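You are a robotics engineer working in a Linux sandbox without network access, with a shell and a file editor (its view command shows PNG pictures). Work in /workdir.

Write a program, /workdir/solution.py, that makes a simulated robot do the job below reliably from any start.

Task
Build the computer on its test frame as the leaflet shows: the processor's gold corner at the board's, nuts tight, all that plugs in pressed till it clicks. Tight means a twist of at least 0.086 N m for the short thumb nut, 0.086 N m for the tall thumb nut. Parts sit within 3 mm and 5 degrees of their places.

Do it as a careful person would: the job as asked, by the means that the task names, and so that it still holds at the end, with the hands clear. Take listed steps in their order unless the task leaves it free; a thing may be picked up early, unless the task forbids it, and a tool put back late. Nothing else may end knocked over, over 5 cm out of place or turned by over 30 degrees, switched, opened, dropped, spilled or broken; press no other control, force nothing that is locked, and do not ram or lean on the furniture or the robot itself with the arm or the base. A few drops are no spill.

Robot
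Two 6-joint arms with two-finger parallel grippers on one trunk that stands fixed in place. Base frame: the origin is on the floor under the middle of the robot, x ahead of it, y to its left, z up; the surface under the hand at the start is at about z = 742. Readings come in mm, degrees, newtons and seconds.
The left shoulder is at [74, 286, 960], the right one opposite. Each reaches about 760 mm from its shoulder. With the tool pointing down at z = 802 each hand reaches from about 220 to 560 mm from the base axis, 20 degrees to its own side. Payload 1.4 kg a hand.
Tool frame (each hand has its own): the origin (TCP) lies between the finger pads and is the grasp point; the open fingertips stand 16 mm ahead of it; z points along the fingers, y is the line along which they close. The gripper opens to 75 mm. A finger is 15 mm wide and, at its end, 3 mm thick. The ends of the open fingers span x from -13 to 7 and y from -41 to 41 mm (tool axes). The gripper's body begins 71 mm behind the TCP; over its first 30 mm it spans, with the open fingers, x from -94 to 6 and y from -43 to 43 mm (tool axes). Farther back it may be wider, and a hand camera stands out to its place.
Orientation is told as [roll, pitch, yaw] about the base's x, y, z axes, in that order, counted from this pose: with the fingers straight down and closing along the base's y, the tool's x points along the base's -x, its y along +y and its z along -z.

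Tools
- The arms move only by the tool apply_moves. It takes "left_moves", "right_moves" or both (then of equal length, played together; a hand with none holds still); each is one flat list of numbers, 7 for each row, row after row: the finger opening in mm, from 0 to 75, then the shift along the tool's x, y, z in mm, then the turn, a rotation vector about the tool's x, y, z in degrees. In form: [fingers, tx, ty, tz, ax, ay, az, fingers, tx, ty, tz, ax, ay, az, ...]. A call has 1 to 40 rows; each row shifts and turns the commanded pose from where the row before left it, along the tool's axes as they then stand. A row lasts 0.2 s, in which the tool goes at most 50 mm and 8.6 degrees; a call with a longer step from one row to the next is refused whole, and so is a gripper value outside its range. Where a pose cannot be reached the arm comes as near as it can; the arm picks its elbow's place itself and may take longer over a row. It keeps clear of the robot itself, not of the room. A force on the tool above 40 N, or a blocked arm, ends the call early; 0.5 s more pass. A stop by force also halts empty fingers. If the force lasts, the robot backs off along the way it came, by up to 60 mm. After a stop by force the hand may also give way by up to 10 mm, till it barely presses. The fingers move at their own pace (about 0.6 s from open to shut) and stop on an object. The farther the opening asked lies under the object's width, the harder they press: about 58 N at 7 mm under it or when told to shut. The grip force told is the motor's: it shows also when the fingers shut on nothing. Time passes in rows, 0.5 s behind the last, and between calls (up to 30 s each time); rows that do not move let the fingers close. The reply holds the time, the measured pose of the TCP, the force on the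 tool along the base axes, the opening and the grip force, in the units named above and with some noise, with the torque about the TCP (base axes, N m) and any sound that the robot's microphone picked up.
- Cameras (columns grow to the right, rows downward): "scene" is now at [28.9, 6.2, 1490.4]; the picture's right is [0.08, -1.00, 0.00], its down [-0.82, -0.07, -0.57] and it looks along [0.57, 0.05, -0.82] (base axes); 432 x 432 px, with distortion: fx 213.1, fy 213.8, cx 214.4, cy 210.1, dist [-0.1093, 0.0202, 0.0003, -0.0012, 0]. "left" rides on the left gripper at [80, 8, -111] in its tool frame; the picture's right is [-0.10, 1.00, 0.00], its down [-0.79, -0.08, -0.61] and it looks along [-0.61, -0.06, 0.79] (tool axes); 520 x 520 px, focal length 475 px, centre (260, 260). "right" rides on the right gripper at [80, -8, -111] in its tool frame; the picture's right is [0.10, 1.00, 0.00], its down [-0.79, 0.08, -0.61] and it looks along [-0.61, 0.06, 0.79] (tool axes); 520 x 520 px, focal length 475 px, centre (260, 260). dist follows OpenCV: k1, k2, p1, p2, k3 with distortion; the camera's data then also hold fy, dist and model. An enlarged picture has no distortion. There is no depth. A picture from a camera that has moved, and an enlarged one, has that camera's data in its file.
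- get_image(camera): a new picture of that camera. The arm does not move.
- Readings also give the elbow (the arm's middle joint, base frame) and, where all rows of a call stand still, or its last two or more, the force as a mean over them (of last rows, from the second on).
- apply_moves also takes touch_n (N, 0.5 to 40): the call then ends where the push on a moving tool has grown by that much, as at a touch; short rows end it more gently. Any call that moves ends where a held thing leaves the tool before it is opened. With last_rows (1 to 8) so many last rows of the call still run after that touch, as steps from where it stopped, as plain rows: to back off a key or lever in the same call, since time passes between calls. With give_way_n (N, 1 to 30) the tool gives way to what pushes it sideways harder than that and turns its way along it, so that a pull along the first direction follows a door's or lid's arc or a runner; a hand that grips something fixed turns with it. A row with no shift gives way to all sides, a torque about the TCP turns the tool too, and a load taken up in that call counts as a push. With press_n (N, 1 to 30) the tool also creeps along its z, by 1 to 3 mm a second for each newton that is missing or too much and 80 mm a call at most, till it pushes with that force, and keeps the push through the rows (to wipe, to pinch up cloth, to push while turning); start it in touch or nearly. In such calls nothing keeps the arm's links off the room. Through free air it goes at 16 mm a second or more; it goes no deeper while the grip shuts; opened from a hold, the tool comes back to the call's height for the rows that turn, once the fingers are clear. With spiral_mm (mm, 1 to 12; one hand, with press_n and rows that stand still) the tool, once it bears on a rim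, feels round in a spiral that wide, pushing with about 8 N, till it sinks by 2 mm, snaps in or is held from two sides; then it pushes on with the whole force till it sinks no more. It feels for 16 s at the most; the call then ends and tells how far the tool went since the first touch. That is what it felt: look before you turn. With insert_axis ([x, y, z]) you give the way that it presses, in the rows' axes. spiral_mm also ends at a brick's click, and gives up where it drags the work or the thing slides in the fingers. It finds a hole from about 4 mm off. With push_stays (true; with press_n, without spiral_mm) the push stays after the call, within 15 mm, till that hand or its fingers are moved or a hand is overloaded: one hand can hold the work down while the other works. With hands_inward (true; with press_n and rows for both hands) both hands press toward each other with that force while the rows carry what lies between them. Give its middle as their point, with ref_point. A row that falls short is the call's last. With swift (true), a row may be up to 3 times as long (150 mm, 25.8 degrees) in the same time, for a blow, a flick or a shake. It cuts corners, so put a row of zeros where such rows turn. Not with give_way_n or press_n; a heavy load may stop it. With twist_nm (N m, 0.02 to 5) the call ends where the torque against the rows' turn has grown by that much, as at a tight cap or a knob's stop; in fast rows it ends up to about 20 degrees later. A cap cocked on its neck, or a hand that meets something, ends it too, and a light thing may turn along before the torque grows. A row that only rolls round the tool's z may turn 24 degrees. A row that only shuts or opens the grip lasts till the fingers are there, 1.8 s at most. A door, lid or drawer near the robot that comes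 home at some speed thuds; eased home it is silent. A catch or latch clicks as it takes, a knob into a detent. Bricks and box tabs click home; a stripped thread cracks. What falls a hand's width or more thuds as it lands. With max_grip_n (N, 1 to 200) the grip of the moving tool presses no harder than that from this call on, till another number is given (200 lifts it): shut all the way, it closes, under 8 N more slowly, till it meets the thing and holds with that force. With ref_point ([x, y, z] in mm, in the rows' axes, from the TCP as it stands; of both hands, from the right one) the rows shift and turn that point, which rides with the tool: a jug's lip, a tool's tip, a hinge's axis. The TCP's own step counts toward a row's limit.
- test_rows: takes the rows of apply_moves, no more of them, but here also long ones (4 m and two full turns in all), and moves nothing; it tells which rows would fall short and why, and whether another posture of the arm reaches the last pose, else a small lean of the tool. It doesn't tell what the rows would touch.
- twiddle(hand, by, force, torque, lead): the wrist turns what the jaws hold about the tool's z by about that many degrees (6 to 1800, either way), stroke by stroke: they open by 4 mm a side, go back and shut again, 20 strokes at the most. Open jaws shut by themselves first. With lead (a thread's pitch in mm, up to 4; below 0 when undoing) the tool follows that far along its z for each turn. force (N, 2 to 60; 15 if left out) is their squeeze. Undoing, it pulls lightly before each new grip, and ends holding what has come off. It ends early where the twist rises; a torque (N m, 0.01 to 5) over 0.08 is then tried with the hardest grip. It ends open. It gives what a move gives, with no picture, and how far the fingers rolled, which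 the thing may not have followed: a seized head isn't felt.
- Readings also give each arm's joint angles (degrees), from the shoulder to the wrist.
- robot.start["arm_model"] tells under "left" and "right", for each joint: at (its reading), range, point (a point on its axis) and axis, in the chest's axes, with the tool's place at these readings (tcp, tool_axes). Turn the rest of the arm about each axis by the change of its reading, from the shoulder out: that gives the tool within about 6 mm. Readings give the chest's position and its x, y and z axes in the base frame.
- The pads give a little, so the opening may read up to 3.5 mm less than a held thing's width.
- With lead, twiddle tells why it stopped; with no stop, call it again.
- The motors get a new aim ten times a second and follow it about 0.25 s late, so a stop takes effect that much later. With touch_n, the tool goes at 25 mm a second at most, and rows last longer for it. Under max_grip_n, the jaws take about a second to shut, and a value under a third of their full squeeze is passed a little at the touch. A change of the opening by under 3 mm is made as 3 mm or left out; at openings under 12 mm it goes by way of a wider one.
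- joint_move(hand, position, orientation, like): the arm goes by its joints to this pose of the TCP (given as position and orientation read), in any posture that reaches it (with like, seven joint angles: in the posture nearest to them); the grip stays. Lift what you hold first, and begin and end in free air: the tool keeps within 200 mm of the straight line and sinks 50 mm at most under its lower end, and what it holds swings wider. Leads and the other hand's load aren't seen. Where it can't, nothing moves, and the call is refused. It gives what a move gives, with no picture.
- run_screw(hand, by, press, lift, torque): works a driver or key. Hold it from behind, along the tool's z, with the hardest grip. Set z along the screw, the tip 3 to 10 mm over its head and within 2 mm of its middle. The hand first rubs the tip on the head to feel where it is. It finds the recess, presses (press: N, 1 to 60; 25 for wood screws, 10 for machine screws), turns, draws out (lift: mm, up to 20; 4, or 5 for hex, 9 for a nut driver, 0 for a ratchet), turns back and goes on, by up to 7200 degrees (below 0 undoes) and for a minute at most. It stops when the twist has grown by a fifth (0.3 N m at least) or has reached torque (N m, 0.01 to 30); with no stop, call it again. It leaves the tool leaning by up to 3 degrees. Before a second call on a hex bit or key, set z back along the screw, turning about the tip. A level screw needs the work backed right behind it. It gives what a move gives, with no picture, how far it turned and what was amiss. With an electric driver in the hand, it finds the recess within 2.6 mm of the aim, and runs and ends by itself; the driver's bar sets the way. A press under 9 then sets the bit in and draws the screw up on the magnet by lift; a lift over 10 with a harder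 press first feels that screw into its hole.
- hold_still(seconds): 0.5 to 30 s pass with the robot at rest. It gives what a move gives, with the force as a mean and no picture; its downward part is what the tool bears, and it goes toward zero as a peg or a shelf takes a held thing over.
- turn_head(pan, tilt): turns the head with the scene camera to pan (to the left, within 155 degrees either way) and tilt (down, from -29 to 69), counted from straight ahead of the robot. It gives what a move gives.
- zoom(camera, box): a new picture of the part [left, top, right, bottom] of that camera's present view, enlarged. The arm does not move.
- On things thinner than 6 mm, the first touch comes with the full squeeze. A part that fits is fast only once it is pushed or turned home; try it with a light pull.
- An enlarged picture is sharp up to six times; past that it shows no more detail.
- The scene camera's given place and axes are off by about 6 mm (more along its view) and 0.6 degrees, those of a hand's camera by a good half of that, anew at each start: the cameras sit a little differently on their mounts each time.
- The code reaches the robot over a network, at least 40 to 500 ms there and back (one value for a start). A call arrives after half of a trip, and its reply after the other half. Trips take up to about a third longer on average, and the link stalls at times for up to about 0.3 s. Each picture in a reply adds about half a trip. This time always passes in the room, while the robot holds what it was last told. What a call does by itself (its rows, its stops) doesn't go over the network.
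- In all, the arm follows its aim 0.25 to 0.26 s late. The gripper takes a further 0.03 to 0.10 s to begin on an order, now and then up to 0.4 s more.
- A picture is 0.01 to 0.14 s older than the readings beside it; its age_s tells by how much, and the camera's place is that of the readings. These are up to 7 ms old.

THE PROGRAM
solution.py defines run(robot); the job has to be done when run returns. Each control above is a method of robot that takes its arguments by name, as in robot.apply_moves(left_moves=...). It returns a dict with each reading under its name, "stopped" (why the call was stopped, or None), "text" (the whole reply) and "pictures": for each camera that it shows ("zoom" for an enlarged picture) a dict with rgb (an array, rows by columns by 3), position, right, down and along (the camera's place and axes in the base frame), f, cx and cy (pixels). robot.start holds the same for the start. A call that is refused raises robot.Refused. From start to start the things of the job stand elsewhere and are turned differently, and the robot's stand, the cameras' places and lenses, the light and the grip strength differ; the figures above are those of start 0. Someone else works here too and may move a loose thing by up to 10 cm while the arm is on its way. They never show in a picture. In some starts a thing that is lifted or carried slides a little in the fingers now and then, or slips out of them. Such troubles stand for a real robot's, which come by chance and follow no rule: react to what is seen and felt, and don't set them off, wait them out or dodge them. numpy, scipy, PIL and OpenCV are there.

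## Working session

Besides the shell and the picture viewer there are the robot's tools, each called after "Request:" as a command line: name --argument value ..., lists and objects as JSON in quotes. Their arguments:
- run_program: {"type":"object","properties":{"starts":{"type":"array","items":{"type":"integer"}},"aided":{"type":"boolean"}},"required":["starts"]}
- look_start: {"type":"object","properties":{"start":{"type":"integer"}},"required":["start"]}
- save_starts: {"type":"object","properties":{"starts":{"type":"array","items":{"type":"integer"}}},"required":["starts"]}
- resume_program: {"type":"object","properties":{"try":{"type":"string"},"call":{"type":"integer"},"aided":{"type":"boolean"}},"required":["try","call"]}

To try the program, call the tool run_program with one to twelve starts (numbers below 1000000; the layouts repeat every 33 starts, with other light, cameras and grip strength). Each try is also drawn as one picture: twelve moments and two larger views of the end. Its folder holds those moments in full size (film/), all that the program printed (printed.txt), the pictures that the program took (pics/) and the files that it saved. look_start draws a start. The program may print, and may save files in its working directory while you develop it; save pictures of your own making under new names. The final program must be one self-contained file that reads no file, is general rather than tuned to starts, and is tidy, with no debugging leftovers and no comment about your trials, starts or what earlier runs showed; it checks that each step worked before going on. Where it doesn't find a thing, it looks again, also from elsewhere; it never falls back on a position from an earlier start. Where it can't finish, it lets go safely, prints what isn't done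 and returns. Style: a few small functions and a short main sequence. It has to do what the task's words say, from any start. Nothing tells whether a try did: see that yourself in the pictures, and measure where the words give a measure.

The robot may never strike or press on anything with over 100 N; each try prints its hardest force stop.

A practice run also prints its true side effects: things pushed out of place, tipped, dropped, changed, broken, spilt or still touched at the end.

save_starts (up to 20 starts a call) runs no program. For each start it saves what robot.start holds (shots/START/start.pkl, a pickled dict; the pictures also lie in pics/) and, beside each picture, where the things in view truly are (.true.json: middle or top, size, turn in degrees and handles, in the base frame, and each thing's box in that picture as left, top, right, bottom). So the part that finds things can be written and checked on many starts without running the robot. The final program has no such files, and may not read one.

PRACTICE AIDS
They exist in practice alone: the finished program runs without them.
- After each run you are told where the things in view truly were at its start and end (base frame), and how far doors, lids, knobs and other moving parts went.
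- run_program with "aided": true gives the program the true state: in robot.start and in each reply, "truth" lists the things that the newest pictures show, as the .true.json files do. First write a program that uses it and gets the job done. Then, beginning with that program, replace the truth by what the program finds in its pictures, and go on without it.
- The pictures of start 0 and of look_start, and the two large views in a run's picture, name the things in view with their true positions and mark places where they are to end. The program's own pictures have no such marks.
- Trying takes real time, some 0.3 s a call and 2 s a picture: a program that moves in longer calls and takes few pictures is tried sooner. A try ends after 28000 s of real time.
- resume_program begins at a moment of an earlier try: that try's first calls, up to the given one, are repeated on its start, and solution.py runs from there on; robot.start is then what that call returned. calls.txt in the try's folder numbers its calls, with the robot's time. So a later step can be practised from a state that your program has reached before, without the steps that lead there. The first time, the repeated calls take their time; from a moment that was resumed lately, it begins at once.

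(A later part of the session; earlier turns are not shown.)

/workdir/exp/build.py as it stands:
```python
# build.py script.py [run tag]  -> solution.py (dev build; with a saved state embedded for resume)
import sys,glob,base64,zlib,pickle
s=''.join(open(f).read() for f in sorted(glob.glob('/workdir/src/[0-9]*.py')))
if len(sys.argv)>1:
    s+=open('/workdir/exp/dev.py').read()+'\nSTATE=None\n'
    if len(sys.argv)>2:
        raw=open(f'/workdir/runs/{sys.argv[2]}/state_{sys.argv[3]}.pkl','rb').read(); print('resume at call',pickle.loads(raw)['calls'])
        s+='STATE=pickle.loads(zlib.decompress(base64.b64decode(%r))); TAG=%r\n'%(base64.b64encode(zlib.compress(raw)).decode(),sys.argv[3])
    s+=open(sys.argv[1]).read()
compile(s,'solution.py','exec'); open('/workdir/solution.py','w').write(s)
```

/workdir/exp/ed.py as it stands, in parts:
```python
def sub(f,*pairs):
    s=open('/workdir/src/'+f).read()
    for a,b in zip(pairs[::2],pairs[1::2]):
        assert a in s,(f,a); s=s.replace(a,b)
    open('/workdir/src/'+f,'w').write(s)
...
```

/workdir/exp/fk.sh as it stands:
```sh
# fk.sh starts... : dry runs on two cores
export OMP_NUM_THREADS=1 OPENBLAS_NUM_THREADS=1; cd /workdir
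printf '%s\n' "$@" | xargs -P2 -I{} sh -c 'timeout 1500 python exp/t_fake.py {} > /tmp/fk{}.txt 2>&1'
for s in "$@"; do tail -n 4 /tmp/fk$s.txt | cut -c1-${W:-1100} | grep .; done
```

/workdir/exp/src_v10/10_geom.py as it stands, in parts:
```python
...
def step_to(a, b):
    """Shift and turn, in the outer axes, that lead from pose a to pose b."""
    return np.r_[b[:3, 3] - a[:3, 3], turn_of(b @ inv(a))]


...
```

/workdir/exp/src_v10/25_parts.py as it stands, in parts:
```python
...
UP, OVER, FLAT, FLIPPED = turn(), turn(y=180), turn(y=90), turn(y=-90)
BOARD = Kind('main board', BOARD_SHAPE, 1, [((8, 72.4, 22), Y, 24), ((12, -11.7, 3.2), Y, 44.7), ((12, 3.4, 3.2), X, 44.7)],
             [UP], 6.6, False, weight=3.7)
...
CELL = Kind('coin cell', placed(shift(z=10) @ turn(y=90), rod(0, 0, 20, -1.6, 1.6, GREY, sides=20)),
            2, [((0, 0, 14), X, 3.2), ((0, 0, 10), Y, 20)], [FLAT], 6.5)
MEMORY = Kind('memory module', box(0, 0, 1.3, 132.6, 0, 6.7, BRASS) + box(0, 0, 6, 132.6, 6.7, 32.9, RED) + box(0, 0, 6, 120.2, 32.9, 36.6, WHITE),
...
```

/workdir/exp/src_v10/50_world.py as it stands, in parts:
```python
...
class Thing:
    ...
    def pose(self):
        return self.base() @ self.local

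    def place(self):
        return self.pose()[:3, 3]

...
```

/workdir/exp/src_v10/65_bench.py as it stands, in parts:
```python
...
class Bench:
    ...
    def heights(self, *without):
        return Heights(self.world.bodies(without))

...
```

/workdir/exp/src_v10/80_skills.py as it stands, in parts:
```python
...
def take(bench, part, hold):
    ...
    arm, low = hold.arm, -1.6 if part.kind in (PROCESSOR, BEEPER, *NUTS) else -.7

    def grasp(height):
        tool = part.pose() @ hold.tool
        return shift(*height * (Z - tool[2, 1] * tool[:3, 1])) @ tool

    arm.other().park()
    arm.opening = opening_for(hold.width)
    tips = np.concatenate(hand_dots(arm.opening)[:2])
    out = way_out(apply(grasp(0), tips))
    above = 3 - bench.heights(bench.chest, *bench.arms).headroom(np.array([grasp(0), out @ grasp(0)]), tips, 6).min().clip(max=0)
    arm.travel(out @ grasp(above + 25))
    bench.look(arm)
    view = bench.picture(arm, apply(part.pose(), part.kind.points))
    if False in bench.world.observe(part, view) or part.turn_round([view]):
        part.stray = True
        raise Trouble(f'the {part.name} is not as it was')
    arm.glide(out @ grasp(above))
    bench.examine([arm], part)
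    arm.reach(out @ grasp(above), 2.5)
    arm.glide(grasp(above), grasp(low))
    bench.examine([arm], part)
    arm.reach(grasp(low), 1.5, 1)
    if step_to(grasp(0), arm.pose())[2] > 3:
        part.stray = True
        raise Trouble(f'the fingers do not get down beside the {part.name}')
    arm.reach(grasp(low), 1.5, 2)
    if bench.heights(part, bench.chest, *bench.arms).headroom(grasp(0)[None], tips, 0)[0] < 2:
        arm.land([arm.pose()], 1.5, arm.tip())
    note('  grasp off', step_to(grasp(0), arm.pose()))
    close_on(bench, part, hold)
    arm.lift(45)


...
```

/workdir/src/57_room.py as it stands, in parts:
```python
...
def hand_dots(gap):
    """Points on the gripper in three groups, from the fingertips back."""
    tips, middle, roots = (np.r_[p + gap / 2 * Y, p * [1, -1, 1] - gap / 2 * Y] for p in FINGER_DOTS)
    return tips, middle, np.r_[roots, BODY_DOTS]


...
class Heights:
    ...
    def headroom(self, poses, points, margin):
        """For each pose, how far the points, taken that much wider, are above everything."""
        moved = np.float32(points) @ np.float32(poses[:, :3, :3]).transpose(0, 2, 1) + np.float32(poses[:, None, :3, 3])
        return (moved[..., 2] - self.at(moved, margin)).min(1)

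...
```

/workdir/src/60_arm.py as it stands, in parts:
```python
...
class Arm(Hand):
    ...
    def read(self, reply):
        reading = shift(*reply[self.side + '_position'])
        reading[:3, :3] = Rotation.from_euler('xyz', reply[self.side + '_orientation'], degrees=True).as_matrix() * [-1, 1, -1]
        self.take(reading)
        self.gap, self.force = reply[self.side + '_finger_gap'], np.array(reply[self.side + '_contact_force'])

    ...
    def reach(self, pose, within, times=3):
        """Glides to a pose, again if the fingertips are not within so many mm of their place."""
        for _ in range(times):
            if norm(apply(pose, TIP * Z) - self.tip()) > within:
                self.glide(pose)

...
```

```bash
cd /workdir; python exp/pecks.py wireless memory fan graphics solid stick aerial | grep -v "^snap" | cut -c1-1500;  python exp/pecks.py graphics aerial | grep "^snap"
```

```text
pressed, no snap 0 
not pressed 4 16:-4.0,0.0,5.5 38:-2.1,-1.0,7.2 16:-0.9,2.7,7.3 16:18.7,1.3,8.6
pressed, no snap 2 17:0.0,-0.6,0.9>1.2 43:-0.5,-0.7,2.6>0.9
not pressed 7 43:0.8,4.4,4.6 9:-1.2,3.1,5.3 14:-2.5,1.5,5.5 2:-2.1,-0.9,5.6 43:-3.7,0.6,5.7 43:-2.6,0.3,5.8 2:-2.5,-0.8,5.9
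pressed, no snap 2 17:-0.5,1.0,6.6>5.9 41:-0.9,0.3,6.6>6.5
not pressed 11 14:-0.6,-1.7,6.2 9:-0.5,-2.0,6.3 36:-1.4,2.2,6.5 36:-1.1,1.1,6.6 38:-2.1,1.0,6.6 41:-1.2,3.9,6.7 8:-0.8,3.5,6.8 4:-1.3,0.5,6.8 44:-1.7,0.6,6.8 41:2.4,-0.8,6.9 43:2.9,1.3,7.0
pressed, no snap 19 6:-0.2,-0.5,1.6>1.2 6:-0.4,0.3,1.7>1.6 6:-0.5,0.4,1.9>1.7 6:-0.3,-0.2,2.0>1.5 6:-0.3,-0.4,2.1>1.3 6:-0.5,-0.3,2.1>1.2 6:-0.2,-0.3,2.6>1.5 6:-0.4,-0.5,3.3>1.2 6:-0.5,0.5,3.4>1.6 6:-0.3,-0.7,3.5>1.2 6:-0.4,-0.7,3.7>1.1 6:-0.5,-0.6,3.8>1.1 6:-0.3,-0.6,4.3>1.2 6:-0.5,-0.5,4.4>1.2 6:0.0,-0.5,4.9>1.3 6:-0.6,-0.8,5.6>1.3 16:0.6,0.4,7.5>7.6 17:1.2,0.3,7.9>7.8 15:1.0,-0.4,8.0>3.7
not pressed 3 16:1.8,0.8,7.5 16:1.5,-0.3,7.6 6:1.4,2.9,7.7
pressed, no snap 0 
not pressed 19 38:-2.6,0.7,24.7 8:0.9,3.6,24.9 38:-2.8,0.4,24.9 39:0.3,2.4,24.9 44:-0.1,2.8,24.9 18:0.9,-2.3,25.0 2:1.4,0.6,25.0 4:-2.3,0.6,25.0 44:-0.4,3.4,25.0 18:-1.6,2.1,25.1 18:-1.0,3.6,25.2 16:0.2,-2.7,25.2 6:-0.8,1.6,25.3 8:1.1,3.5,25.3 9:-2.7,1.7,25.3 15:-2.2,1.0,25.4 44:1.0,3.1,25.4 44:-0.5,4.2,25.4 44:-0.9,-2.7,25.5
pressed, no snap 3 36:-2.7,-1.0,8.5>9.4 14:0.1,-1.8,9.0>2.7 14:-0.6,1.0,12.1>12.2
not pressed 6 8:1.0,2.9,11.1 14:-2.3,-6.9,11.2 14:0.4,3.1,11.6 8:-1.6,-0.1,11.6 16:-2.9,-0.6,11.8 36:-0.2,2.6,13.0
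pressed, no snap 9 14:-1.4,0.7,4.2>-10.8 14:0.1,0.9,4.3>-9.7 14:-1.3,0.8,4.7>-21.1 14:-0.5,-0.5,5.2>4.2 14:-0.3,0.1,5.2>-0.1 14:0.2,-0.3,5.3>4.4 14:0.7,-0.5,5.4>4.9 14:-0.1,0.4,5.4>5.2 14:1.1,0.1,5.6>5.4
not pressed 53 17:3.2,-6.0,-1.3 15:1.5,0.3,1.9 17:5.5,-5.6,3.4 2:-3.5,1.9,3.9 2:4.8,-1.9,4.2 2:5.9,-4.3,4.5 2:5.2,-0.5,4.5 14:-0.4,-1.3,5.1 14:3.8,0.7,5.1 14:-2.7,-0.3,5.1 17:-3.5,0.2,5.1 2:-3.6,0.4,5.2 17:-2.0,0.4,5.2 14:0.3,1.5,5.4 2:-3.0,0.7,5.4 17:-3.9,-0.1,5.4 2:-2.7,1.0,5.5 39:1.8,-0.9,6.4 14:-2.2,-1.1,6.8 18:-1.5,2.4,6.9 13:2.7,0.8,6.9 18:-1.4,1.4,7.0 35:-1.3,-1.9,7.0 14:-2.1,-1.9,7.2 35:-2.1,0.7,7.4 8:-1.1,1.4,7.6 8:-1.3,0.4,7.6 6:1.5,-2.3,7.9 6:2.8,1.6,8.0 6:1.3,2.5,8.4 6:2.7,-2.4,8.8 16:-0.6,-0.4,9.3 16:-0.7,-0.4,9.6 16:-0.1,-0.1,9.7 17:0.9,-2.7,9.7 17:1.3,-1.2,9.7 2:-2.5,0.3,9.9 2:-2.0,0.6,9.9 17:-0.2,-5.3,9.9 17:0.8,4.8,10.0 17:2.7,-0.6,10.1 17:-3.0,2.8,10.1 17:-0.1,5.8,10.2 17:-0.4,5.7,10.3 17:1.6,-0.5,10.3 2:-2.5,0.5,10.6 2:1.2,-1.1,10.9 2:0.9,-0.7,11.2 2:1.7,0.4,11.3 2:0.3,2.0,11.3 2:1.3,1.4,11.3 17:1.1,-1.3,17.0 17:-3.5,4.7,17.4
snap 23 15:-1.3,-0.1,0.7 17:-1.7,-0.6,0.9 43:-2.2,-0.1,0.9 16:0.3,0.7,1.0 35:-0.5,0.6,1.0 38:0.1,-0.2,1.0 41:-0.4,0.0,1.0 2:-0.4,0.3,1.1 36:0.1,-0.2,1.1 12:-0.9,-0.8,1.2 40:-0.2,-0.9,1.2 18:-0.3,-0.3,1.3 8:-0.8,0.4,1.3 15:-0.2,-0.2,1.3 4:0.1,-0.4,1.3 44:-0.1,-0.6,1.3 9:-0.2,-0.9,1.4 16:-1.5,1.0,1.6 8:-0.5,0.2,1.7 14:-0.4,0.2,2.2 13:-0.5,-0.3,2.8 6:-0.6,0.5,3.3 39:-0.2,-0.1,4.3
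snap 45 36:0.7,-0.3,1.1 12:0.3,-0.5,1.2 13:-0.7,0.2,1.2 18:1.0,-0.3,1.3 6:0.3,-0.5,1.4 15:-0.2,0.3,1.4 8:-0.7,-0.0,1.4 8:-0.3,0.1,1.5 35:-0.1,0.2,1.5 36:0.2,-0.2,1.5 41:-0.8,0.2,1.5 39:0.4,0.1,1.6 14:0.4,0.6,1.7 8:0.6,-0.8,1.7 4:0.4,-0.4,1.7 40:0.5,-0.3,1.7 44:0.4,-0.3,1.7 18:0.4,-0.7,1.8 41:0.6,-1.0,1.8 43:0.4,-0.4,1.8 12:0.7,-0.5,1.9 17:0.6,-0.0,1.9 6:-0.3,0.5,2.0 35:0.0,0.3,2.0 2:0.4,0.3,2.1 4:-0.4,-0.2,2.1 38:0.1,0.1,2.1 44:-0.3,-0.5,2.1 15:0.2,1.2,2.4 43:-0.5,0.1,2.4 16:0.8,0.4,2.5 13:-0.1,0.1,2.8 16:0.9,-0.8,3.3 16:0.7,-0.8,3.3 17:-2.1,-0.1,3.4 14:0.2,-0.9,5.5 39:1.1,-0.3,5.7 38:-0.1,0.2,6.0 8:-0.1,0.1,6.1 9:0.5,0.7,6.1 15:-0.4,-0.2,6.3 9:-1.0,-0.6,6.5 40:-0.9,0.1,6.5 16:-0.1,-0.8,9.6 2:-3.1,0.3,10.0
```

```bash
cd /workdir; python - <<'E'
exec(open('/workdir/exp/ed.py').read())
sub('25_parts.py',"((0, 0, 10), Y, 20)], [FLAT], 6.5)","((0, 0, 10), Y, 20)], [FLAT], 7.4)")
E
W=150 bash exp/tr.sh 032_start36 115 129 2; echo; W=150 bash exp/tr.sh 032_start44 89 99 2; echo;  W=150 bash exp/tr.sh 032_start40 505 516 2; echo; W=150 bash exp/tr.sh 032_start39 176 190 1;  python exp/show.py 032_start36 3 440 124 126 032_start44:95 032_start44:97 032_start40:511 032_start40:513
```

```text
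115 t301 ~ 115 frame 0.51 [0.7 0.2 -0.2 0 0.1 0.1] 0.3s
115 t301 ~ 115 right tray 0.51 [-0.1 0.2 0 0 0 0] 0.0s
115 t301 STEP 0 main board
115 t301 STATE 0
115 t301 way [('left', (44.7), array([9.2, -11.7, 19.3]), 10)] 4.2 [383.7 -27.8 764.1]
116 t310  r n21 p[152.9 -520.1 1000.8] F[0.1 1.3 -1.4] g25.8
117 t316  l n20 p[557.1 186.1 813.9] F[-6.4 1.1 0.8] g55.4
118 t316 ~ 118 main board 0.65 [-1.2 2.2 0.1 0.1 -0.1 0.1] 0.4s
118 t316 ~ 118 left tray 0.63 [0 0 0 0 0 -0] 0.1s
119 t316 ~ 119 main board 0.65 [0 0 0 0 0 0] 0.1s
120 t319  l n2 p[553.6 186.8 785] F[-0.8 -0.4 0.4] g55.4
121 t319 ~ 121 main board 0.59 [0.3 0.1 -0.1 0 0 0] 0.3s
122 t321  l n1 p[556 187.3 789] F[-12.8 2.5 -0.5] g55.4
123 t323  l n2 p[556.2 189.8 782.7] F[-7.3 1.1 0.8] g55.4
124 t323 ~ 124 main board 0.58 [-0.5 -0.7 0.1 0 0 0] 0.2s
125 t324  l n1 p[556.9 187.1 783.5] F[5.2 -1.3 -0.1] g55.4
126 t326  l n1 p[557.9 189.9 783.8] F[-13.3 2.3 0.2] g55.4
127 t327  l n1 p[557.7 186.7 785.8] F[-4.9 2.1 -0.2] g55.4
127 t327 grasp off [1.4 -1.3 2.7 0 -0.1 -0.1]
128 t329  l n1 p[557.3 186.3 788.1] F[-3.3 1.3 1.3] g0.0
128 t329 TROUBLE the fingers missed the main board
129 t330  l n1 p[557.3 186.1 788.2] F[-2.7 1.1 -0.2] g15.0

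89 t238 ~ 89 frame 0.51 [0.4 0.4 0.3 0.2 0 -0.2] 0.2s
89 t238 ~ 89 right tray 0.60 [-0.4 -0.1 -0.1 0 0.1 0] 0.0s
89 t238 ~ 89 right 0.57 [0 0 0 0 0 -0] 0.0s
89 t238 STEP 0 main board
89 t238 STATE 0
89 t238 way [('left', (44.7), array([12 , -2.2, 18.5]), 20)] 5.31 [440.5 35.3 764]
90 t249  r n28 p[149.2 -518.7 1002.4] F[0.9 -1.7 1.2] g25.8
91 t253  l n17 p[615 263.2 816.7] F[-5.5 0.3 -0.4] g55.4
92 t253 ~ 92 main board 0.56 [11.9 0 1.9 0.2 -0.5 -0.4] 1.2s
92 t253 ~ 92 left tray 0.55 [0 0 -0.1 0 0 0] 0.3s
93 t253 ~ 93 main board 0.56 [0 0 0 0 0 -0] 0.2s
94 t256  l n2 p[619.6 266.6 790.3] F[-7.9 0.6 0.6] g55.4
95 t256 ~ 95 main board 0.54 [1.1 0.6 0.2 0.1 -0.1 0] 0.1s
96 t258  l n2 p[622.7 265.8 781.4] F[12.2 -0.9 -1] g55.4
97 t258 ~ 97 main board 0.54 [-0.1 -1.1 -0.2 0 0 -0] 0.3s
98 t260  l n1 p[624.6 264.6 786.4] F[-0.7 -0.1 -2.3] g55.4
98 t260 TROUBLE the fingers do not get down beside the main board
99 t261  l n1 p[624.4 266.4 786] F[-3.9 -0.4 0.3] g55.4

505 t1022  r n4 p[360 77.8 851.8] F[2.8 1.6 -1.2] g17.2
505 t1022 STEP 8 memory module
505 t1022 STATE 8
505 t1022 way [('right', (6), array([0 , -1.5, 36.2]), 5)] 1.23 [364.7 -41 764.7]
506 t1028  l n25 p[148.9 516.6 999.2] F[1.2 0.5 0.1] g74.8
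507 t1033  r n21 p[467.5 -233.6 830] F[-2.7 0.5 -1.9] g17.2
508 t1033 ~ 508 frame 0.48 [1 -1.9 -0.7 -0.1 -0.1 0] 0.1s
508 t1033 ~ 508 right tray 0.31 [-0.4 -0.4 0.6 0 0 -0.1] 0.4s
509 t1033 ~ 509 memory module 0.74 [0 1.4 0 0.1 0.2 0.1] 0.1s
510 t1035  r n2 p[466.1 -234.1 806.6] F[-3.1 0.1 2.7] g17.2
511 t1035 ~ 511 memory module 0.64 [-0.1 -0.3 -0.3 0.5 0.2 0.1] 0.1s
512 t1037  r n3 p[466.2 -232.4 784.1] F[-5.9 -0.2 2.4] g17.2
513 t1037 ~ 513 memory module 0.50 [-0.8 0.2 -0.1 0.2 -0.2 0.1] 0.1s
514 t1038  r n4 p[464.2 -232.5 780.5] F[-4.2 -0.5 0.6] g17.2
514 t1038 grasp off [-1.5 0.7 -3.8 -0.1 0.6 0.2]
515 t1039  r n1 p[464.2 -233.5 780.3] F[-1.4 0.9 0.6] g12.5
515 t1039 TROUBLE the fingers missed the memory module
516 t1040  l n1 p[148.8 516.7 999.3] F[0.8 1 -0.9] g74.8

176 t410  l n15 p[277.2 14.8 792.7] F[-4.9 4 2.2] g14.3
176 t410 stroke False False [-0.8 -0.3 -0.3 0 0.6 -0] 14.3
177 t414  l n17 p[273.5 12.7 793] F[0.6 -0.9 0.2] g30.5
178 t416  l n1 p[273.2 12.2 793] F[-1.1 1.6 0.4] g14.8
179 t418  l n3 p[272.4 12 793.3] F[4.7 -6.9 -0.6] g14.8
180 t421  l n14 p[276.7 14.4 792] F[-5.8 4.9 2.7] g14.8
180 t421 stroke True False [-1.4 -0.3 -1.4 -0.2 0.3 0.4] 14.8
181 t426  l n17 p[273.9 11.5 794.2] F[1.1 -2.7 -0.6] g29.7
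182 t427  l n1 p[273.2 11.4 794.1] F[0.8 -2.3 0.2] g14.8
183 t428  l n3 p[272.5 12.4 793.9] F[0.9 -2.2 1] g14.8
184 t432  l n14 p[277.1 14 793] F[-0.2 -1.5 0.7] g14.8
184 t432 stroke True False [-0.9 -0.7 -0.5 -0.1 0 0.2] 14.8
185 t436  l n17 p[273.7 11.3 794.2] F[1.4 -2.1 -1.4] g29.7
186 t438  l n1 p[272.1 10.9 793.5] F[-0.4 2 0.4] g14.3
187 t440  l n3 p[272.1 11.7 793.7] F[1.6 -2.8 1.2] g13.7
188 t444  l n14 p[291.5 19.1 793.9] F[0.1 0 -0.2] g0.0 stopped in row 14 (left hand): the held thing left the tool; the commanded pose is now the meas
188 t444 TROUBLE stopped in row 14 (left hand): the held thing left the tool; the commanded pose is now the measured one
189 t446  l n1 p[291 19.3 794.1] F[0.4 0.6 -0.2] g15.1
190 t446  r n1 p[152.8 -522.2 1002.2] F[-0.6 0.3 -1.1] g25.8
```

View /tmp/m.png

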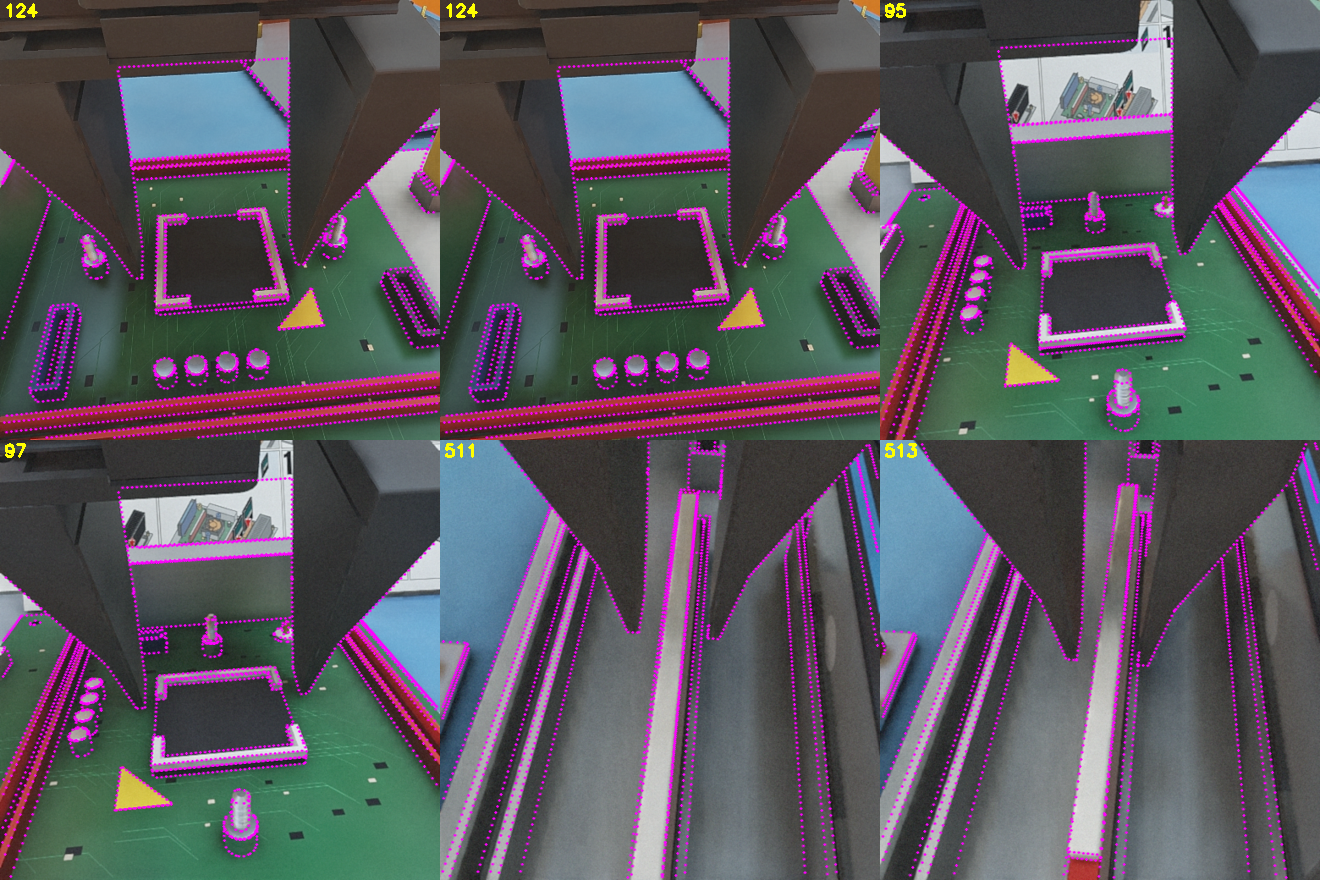

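```bash
cd /workdir; python - <<'E'
exec(open('/workdir/exp/ed.py').read())
sub('80_skills.py','''    arm.reach(grasp(low), 1.5, 1)
    if step_to(grasp(0), arm.pose())[2] > 3:
''','''    height = arm.place()[2]
    arm.reach(grasp(low), 1.5, 1)
    if min(height, arm.place()[2]) > grasp(3)[2, 3]:
''','''    if bench.heights(part, bench.chest, *bench.arms).headroom(grasp(0)[None], tips, 0)[0] < 2:
''','''    if heights.headroom(grasp(0)[None], tips, -2)[0] < (4 if part.kind is BOARD else 2):
''','''    tips = np.concatenate(hand_dots(arm.opening)[:2])
''','''    tips, heights = np.concatenate(hand_dots(arm.opening)[:2]), bench.heights(bench.chest, *bench.arms)
''','3 - bench.heights(bench.chest, *bench.arms).headroom(np.array([grasp(0), out','3 - heights.headroom(np.array([grasp(0), out')
E
sed -n 98,135p src/80_skills.py; W=150 bash exp/tr.sh 032_start43 552 557 2; W=150 bash exp/tr.sh 032_start43 623 642 1 | grep -v " ~ "; W=150 bash exp/tr.sh 032_start36 30 40 2 | tail -12;  W=150 bash exp/tr.sh 032_start36 182 201 1 | grep -v " ~ "
```

```text
    for point in sorted(grid(x + 60, x + MAT_DEPTH, y - MAT_WIDTH + 70, y, 170, z), key=lambda point: norm(point - last)):
        arm, poses = viewpoints(bench, bench.arms, point, 1, 330)
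        for pose in poses:
            arm.other().park()
            part.solids = None
            if spot(bench, part, [look_from(arm, pose)], point, 115) and inspect(bench, part):
                return
    part.solids = None
    raise Trouble(f'the {part.name} is not in sight')


# ---------------------------------------------------------------- taking parts, passing them on and setting them down

def close_on(bench, part, hold):
    """Shuts the fingers on a part, which from then on moves with the hand."""
    arm, part.stray = hold.arm, not part.holder()
    arm.grip(0, 30 if part.kind is PROCESSOR else 200)
    if not max(hold.width - 4.5, 1) < arm.gap < hold.width + 1.5:
        part.missed.append(part.middle())
        raise Trouble(f'the fingers missed the {part.name}')
    part.stray = False
    part.hand_to(arm)
    part.loosen((.3, 2, .3, 3, 1, 3), arm.pose(), arm.place())
    bench.world.impose(part, arm, arm.pose() @ inv(hold.tool), (50, .15, 50, .4, 50, .4), arm.pose() @ shift(z=8))
    arm.load = part


def take(bench, part, hold):
    """Picks a part up."""
    arm, low = hold.arm, -1.6 if part.kind in (PROCESSOR, BEEPER, *NUTS) else -.7

    def grasp(height):
        tool = part.pose() @ hold.tool
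        return shift(*height * (Z - tool[2, 1] * tool[:3, 1])) @ tool

    arm.other().park()
    arm.opening = opening_for(hold.width)
    tips, heights = np.concatenate(hand_dots(arm.opening)[:2]), bench.heights(bench.chest, *bench.arms)
552 t1198  l n4 p[402.9 242.1 853.4] F[-6.7 -0.1 -1.5] g17.1
552 t1198 STEP 8 memory module
552 t1198 STATE 8
552 t1198 way [('right', (6), array([0 , -6.2, 38.2]), 30)] 2.64 [412.4 122.1 764.4]
553 t1204  l n18 p[149.1 517.6 1000.3] F[-0.1 -0.7 -1.1] g17.1
554 t1208  r n19 p[511.3 -94.9 830.9] F[-2.7 -1.9 0.2] g16.7
555 t1208 ~ 555 right tray 0.40 [0.6 -2.9 -0.6 -0.3 -0.1 -0.1] 0.5s
556 t1208 ~ 556 memory module 0.16! [0 0 0 0 0 0] 0.3s
556 t1208 TROUBLE the memory module is not as it was
557 t1211  l n1 p[148.9 517.8 1000.5] F[0 0.3 -0.6] g17.1
623 t1320  r n4 p[403 121 849.5] F[-1.4 -1.5 -1.9] g17.3
623 t1320 STEP 9 finned cooler
623 t1320 STATE 9
624 t1328  l n30 p[147.9 516.8 1000.5] F[0.7 -0.2 -1.6] g75.0
625 t1332  r n13 p[327.6 -101.5 898.7] F[2.6 0.7 -0.4] g74.7
628 t1340  r n29 p[404.5 -173.6 873] F[-0.5 0 0.4] g74.7
630 t1340 way [('left', (58), array([-4.2, 0 , 32.7]), 14)] 1.09 [410.8 182.9 772]
631 t1352  r n34 p[150.9 -520.9 1001.5] F[0.9 -0.8 2] g74.7
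632 t1360  l n37 p[364.7 -105.6 816.9] F[-2.9 3.1 -1.3] g69.0
635 t1363  l n2 p[361 -102.1 795] F[3.5 -4.5 -0.1] g69.0
637 t1365  l n1 p[361.6 -103.6 797.8] F[3 -4.6 0.5] g69.0
638 t1366  l n3 p[362 -103.5 781.5] F[0.5 -1.1 1] g69.0
639 t1366 grasp off [-0.1 -0.2 0 -0.2 0 0.2]
640 t1368  l n1 p[361.8 -103.8 780.2] F[0.4 -1.4 1.4] g57.4
641 t1370  l n4 p[363.1 -104.3 824.9] F[-0.2 -0.9 -0.1] g0.0 stopped in row 4 (left hand): the held thing left the tool; the commanded pose is now the
641 t1370 TROUBLE the finned cooler has slipped out of the hand
642 t1372  l n1 p[363.1 -104.3 826.2] F[-0.9 2.3 0] g15.0
31 t102 ~ 31 frame 0.58 [-0.9 0.1 0.4 0.1 0 -0] 0.3s
31 t102 ~ 31 right 0.75 [0 0 0 0 0 0] 0.1s
33 t110  r n27 p[360.9 -145.7 817.6] F[0.3 1.1 -0.2] g75.0
34 t110 ~ 34 right 0.57 [0 0 0 0 0 -0] 0.3s
35 t110 ~ 35 cooler fan 0.43 [-0.1 0.1 -0.2 0 0 -0] 0.4s
36 t128  r n27 p[336.7 -122 800.6] F[0.1 -0.9 0.6] g71.1
37 t128 ~ 37 frame 0.61 [-0.5 0 0.7 0 -0.1 0] 0.1s
37 t128 ~ 37 right 0.75 [0 0 0 0 0 0] 0.0s
38 t128 ~ 38 cooler fan 0.01! [0 0 0 0 0 0] 0.4s
38 t128 TROUBLE the cooler fan is not as it was
39 t131  l n1 p[148.6 521.5 998.8] F[0.2 -0.7 -0.6] g75.0
40 t132  r n1 p[337.2 -121.8 800.1] F[-0.2 -0.3 0] g71.1
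182 t439 seated [0.3 -0.5 0.3 0 0.2 -0]
182 t439 STEP 1 short thumb nut
182 t439 STATE 1
183 t449  r n33 p[153.7 -520.7 997.4] F[-0.7 2.6 -1] g75.0
184 t453  l n15 p[268.2 149.9 813.5] F[1.7 -1.4 -1] g74.8
187 t460  l n21 p[292.1 124 803.9] F[-1.8 1.9 1] g74.8
189 t460 way [('left', (10), array([14.4, 0 , 5.7]), 21), ('right', (16), array([-6.9, -1.9, 27.4]), 120)] 9.56 [453.3 53.1 763.9]
190 t471  l n11 p[269.1 141.7 805.5] F[0.5 -0.5 -0.2] g21.1
193 t474  l n2 p[268.5 144.1 778.7] F[3.6 -3.3 -1.4] g21.1
195 t476  l n1 p[270.7 140.9 780.8] F[0.1 1.8 -1.1] g21.1
196 t477  l n1 p[268 144.5 778.3] F[-3.1 2.5 1.6] g21.1
197 t478  l n1 p[269.4 143 779.5] F[0.2 -0.7 -1.7] g21.1
198 t480  l n3 p[269.4 141.7 763.5] F[0.3 0.7 1.6] g21.1
199 t480 grasp off [-0.2 1 -2.3 0.2 -0.1 0.1]
200 t482  l n1 p[269.5 142.7 762.9] F[1 0.8 1.2] g14.6
200 t482 TROUBLE the fingers missed the short thumb nut
201 t483  l n1 p[269.3 142.8 762.7] F[1.8 -0.6 0.6] g26.5
```

```bash
cd /workdir; W=900 bash exp/fk.sh 2 18; cp -r src exp/src_v11; python exp/build.py exp/r3.py
```

```text
2 H[-56.   0.]|0 l0=2|1 l4=13 l40r100=8 T3 (24s)|2 l55=5 T3|3 aside(boot stick) l25=11 l0=2 (20s)|4 r6l95=9|5 l0=1|6 l15=2|7 r5=1|8 r5=2|9 r10=4|10 l28=4 T2|11 l5=1 T3|12 aside(power supp) r20=7 r5=2 (19s)|13 r0l90=14 r10l90=6 (23s)|14 r35=2|15 r15=1|16 r30=3|17 l0=12 r45l90=9|18 r5=1|19 r25=2 sim 1912 cpu 177
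18 H[-56.   6.]|0 l0=2|1 l45=6 T3|2 l15=8 l35=5 T3 (19s)|3 l0=3|4 r18l115=11 (26s)|5 l5=1|6 l0=1|7 r5=1|8 r5=1|9 r10=1|10 r40=4 T3|11 l1r81=6 T3|12 aside(graphics c) r5=4 (18s)|13 l50r90=11|14 r0=0|15 r0=1|16 r10=1|17 l5=3 w99|18 r30=2|19 r5=1 sim 1658 cpu 153
```

```bash
cd /workdir; python exp/sum.py 032_start35 027_start2 027_start18; mv src src_new; cp -r exp/src_v10 src; W=900 bash exp/fk.sh 2 18; rm -r src; mv src_new src
```

```text
032_start35 start | 0:main@55 l. | 1:sn@88 llr. | 2:sn@226 REACH@232 REACH@253 l REACH@277 l MISS@318 lr REACH@341 | 3:proc@358 ll. | 4:beep@412 lr.........<snap> | 5:wire@504 l.<snap> | 6:coin@534 l....<snap> | 7:memo@600 r.<snap> | 8:memo@629 r.<snap> | 9:finn@660 r. | 10:tn@695 l. | 11:tn@795 lr... | 12:cool@915 rr.<snap> | 13:grap@974 rl.<snap> | 14:powe@1022 r... | 15:soli@1065 r SLIP@1067 r.<snap> | 16:soli@1112 r.<snap> | 17:boot@1139 l.<snap> | 18:aeri@1169 r..<snap> | 19:aeri@1202 r..<snap> | 20:chec@1236 | 20:end@1241 

027_start2 start | 0:main@54 l. | 1:sn@82 lr the short thumb nut is not as @92 lr the short thumb nut is not as @115 lr the short thumb nut is not as @148 lr the short thumb nut is not as @185 lr the short thumb nut is not as @208 | 2:sn@222 lr. | 3:proc@338 ll FORCE@382 ll. | 4:beep@428 rl......... NOGO@518 l......... NOGO@591 llr...<snapstopssofar:1,thehardestat40N> | 5:wire@673 l.<snapstopssofar:1,thehardestat40N> | 6:coin@704 l.<snapstopssofar:1,thehardestat40N>. | 7:memo@742 r.<snapstopssofar:1,thehardestat40N> | 8:memo@773 r...<snapstopssofar:1,thehardestat40N> | 9:finn@809 r. | 10:tn@845 l.. | 11:tn@936 l. | 12:cool@1031 rl stopped in row 3 (right hand):@1071 rl stopped in row 3 (right hand):@1097 rr.<snapstopssofar:3,thehardestat40N> | 13:grap@1177 rllr.<snapstopssofar:3,thehardestat40N> | 14:powe@1270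 r. | 15:soli@1310 r.<snapstopssofar:3,thehardestat40N> | 16:soli@1338 r..<snapstopssofar:3,thehardestat40N> | 17:boot@1372 l.<snapstopssofar:3,thehardestat40N> | 18:aeri@1402 r.<snapstopssofar:3,thehardestat40N> | 19:aeri@1431 r......... NOGO@1477 r......<snapstopssofar:3,thehardestat40N>. | 20:end@1508 

027_start18 start | 0:main@55 l. | 1:sn@85 l. | 2:sn@178 lr. | 3:proc@303 l.. | 4:beep@337 rl..<snap> | 5:wire@390 l.<snap> | 6:coin@421 l.<snap>. | 7:memo@461 r.<snap> | 8:memo@493 r.<snap> | 9:finn@525 r. | 10:tn@559 r. | 11:tn@653 lr.. | 12:cool@763 r REACH@771 r REACH@798 rr.<snap> | 13:grap@858 r.<snap> | 14:powe@889 r. | 15:soli@927 r....<snap> | 16:soli@965 r.<snap> | 17:boot@993 l.<snap> | 18:aeri@1016 r.<snap> | 19:aeri@1047 r...<snap> | 20:end@1084 

2 H[-56.   0.]|0 l0=2|1 l4=13 l40r100=8 T3 (21s)|2 l55=5 T3|3 aside(boot stick) l20=10 l0=2 (17s)|4 l14r85=9|5 l0=1|6 l15=2|7 r5=1|8 r5=2|9 r5=4|10 l28=4 T2|11 l5=1 T3|12 aside(power supp) r20=6 r0=1 (17s)|13 r0l90=14 r10l90=6 (20s)|14 r35=2|15 r15=1|16 r30=3|17 l0=12 r45l90=9|18 r5=1|19 r25=2 sim 1882 cpu 154
18 H[-56.   6.]|0 l0=2|1 l45=6 T3|2 l15=8 l35=5 T3 (16s)|3 l0=3|4 r18l115=11 (22s)|5 l5=1|6 l0=1|7 r5=1|8 r5=1|9 r10=1|10 r40=4 T3|11 l1r81=6 T3|12 r5=7|13 r15=1|14 r0=0|15 r0=1|16 r10=1|17 l5=3 w99|18 r30=2|19 r5=1 sim 1520 cpu 123
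```

```bash
cd /workdir; diff -r src exp/src_v11 && python exp/build.py exp/r3.py
```

```text
(no output)
```

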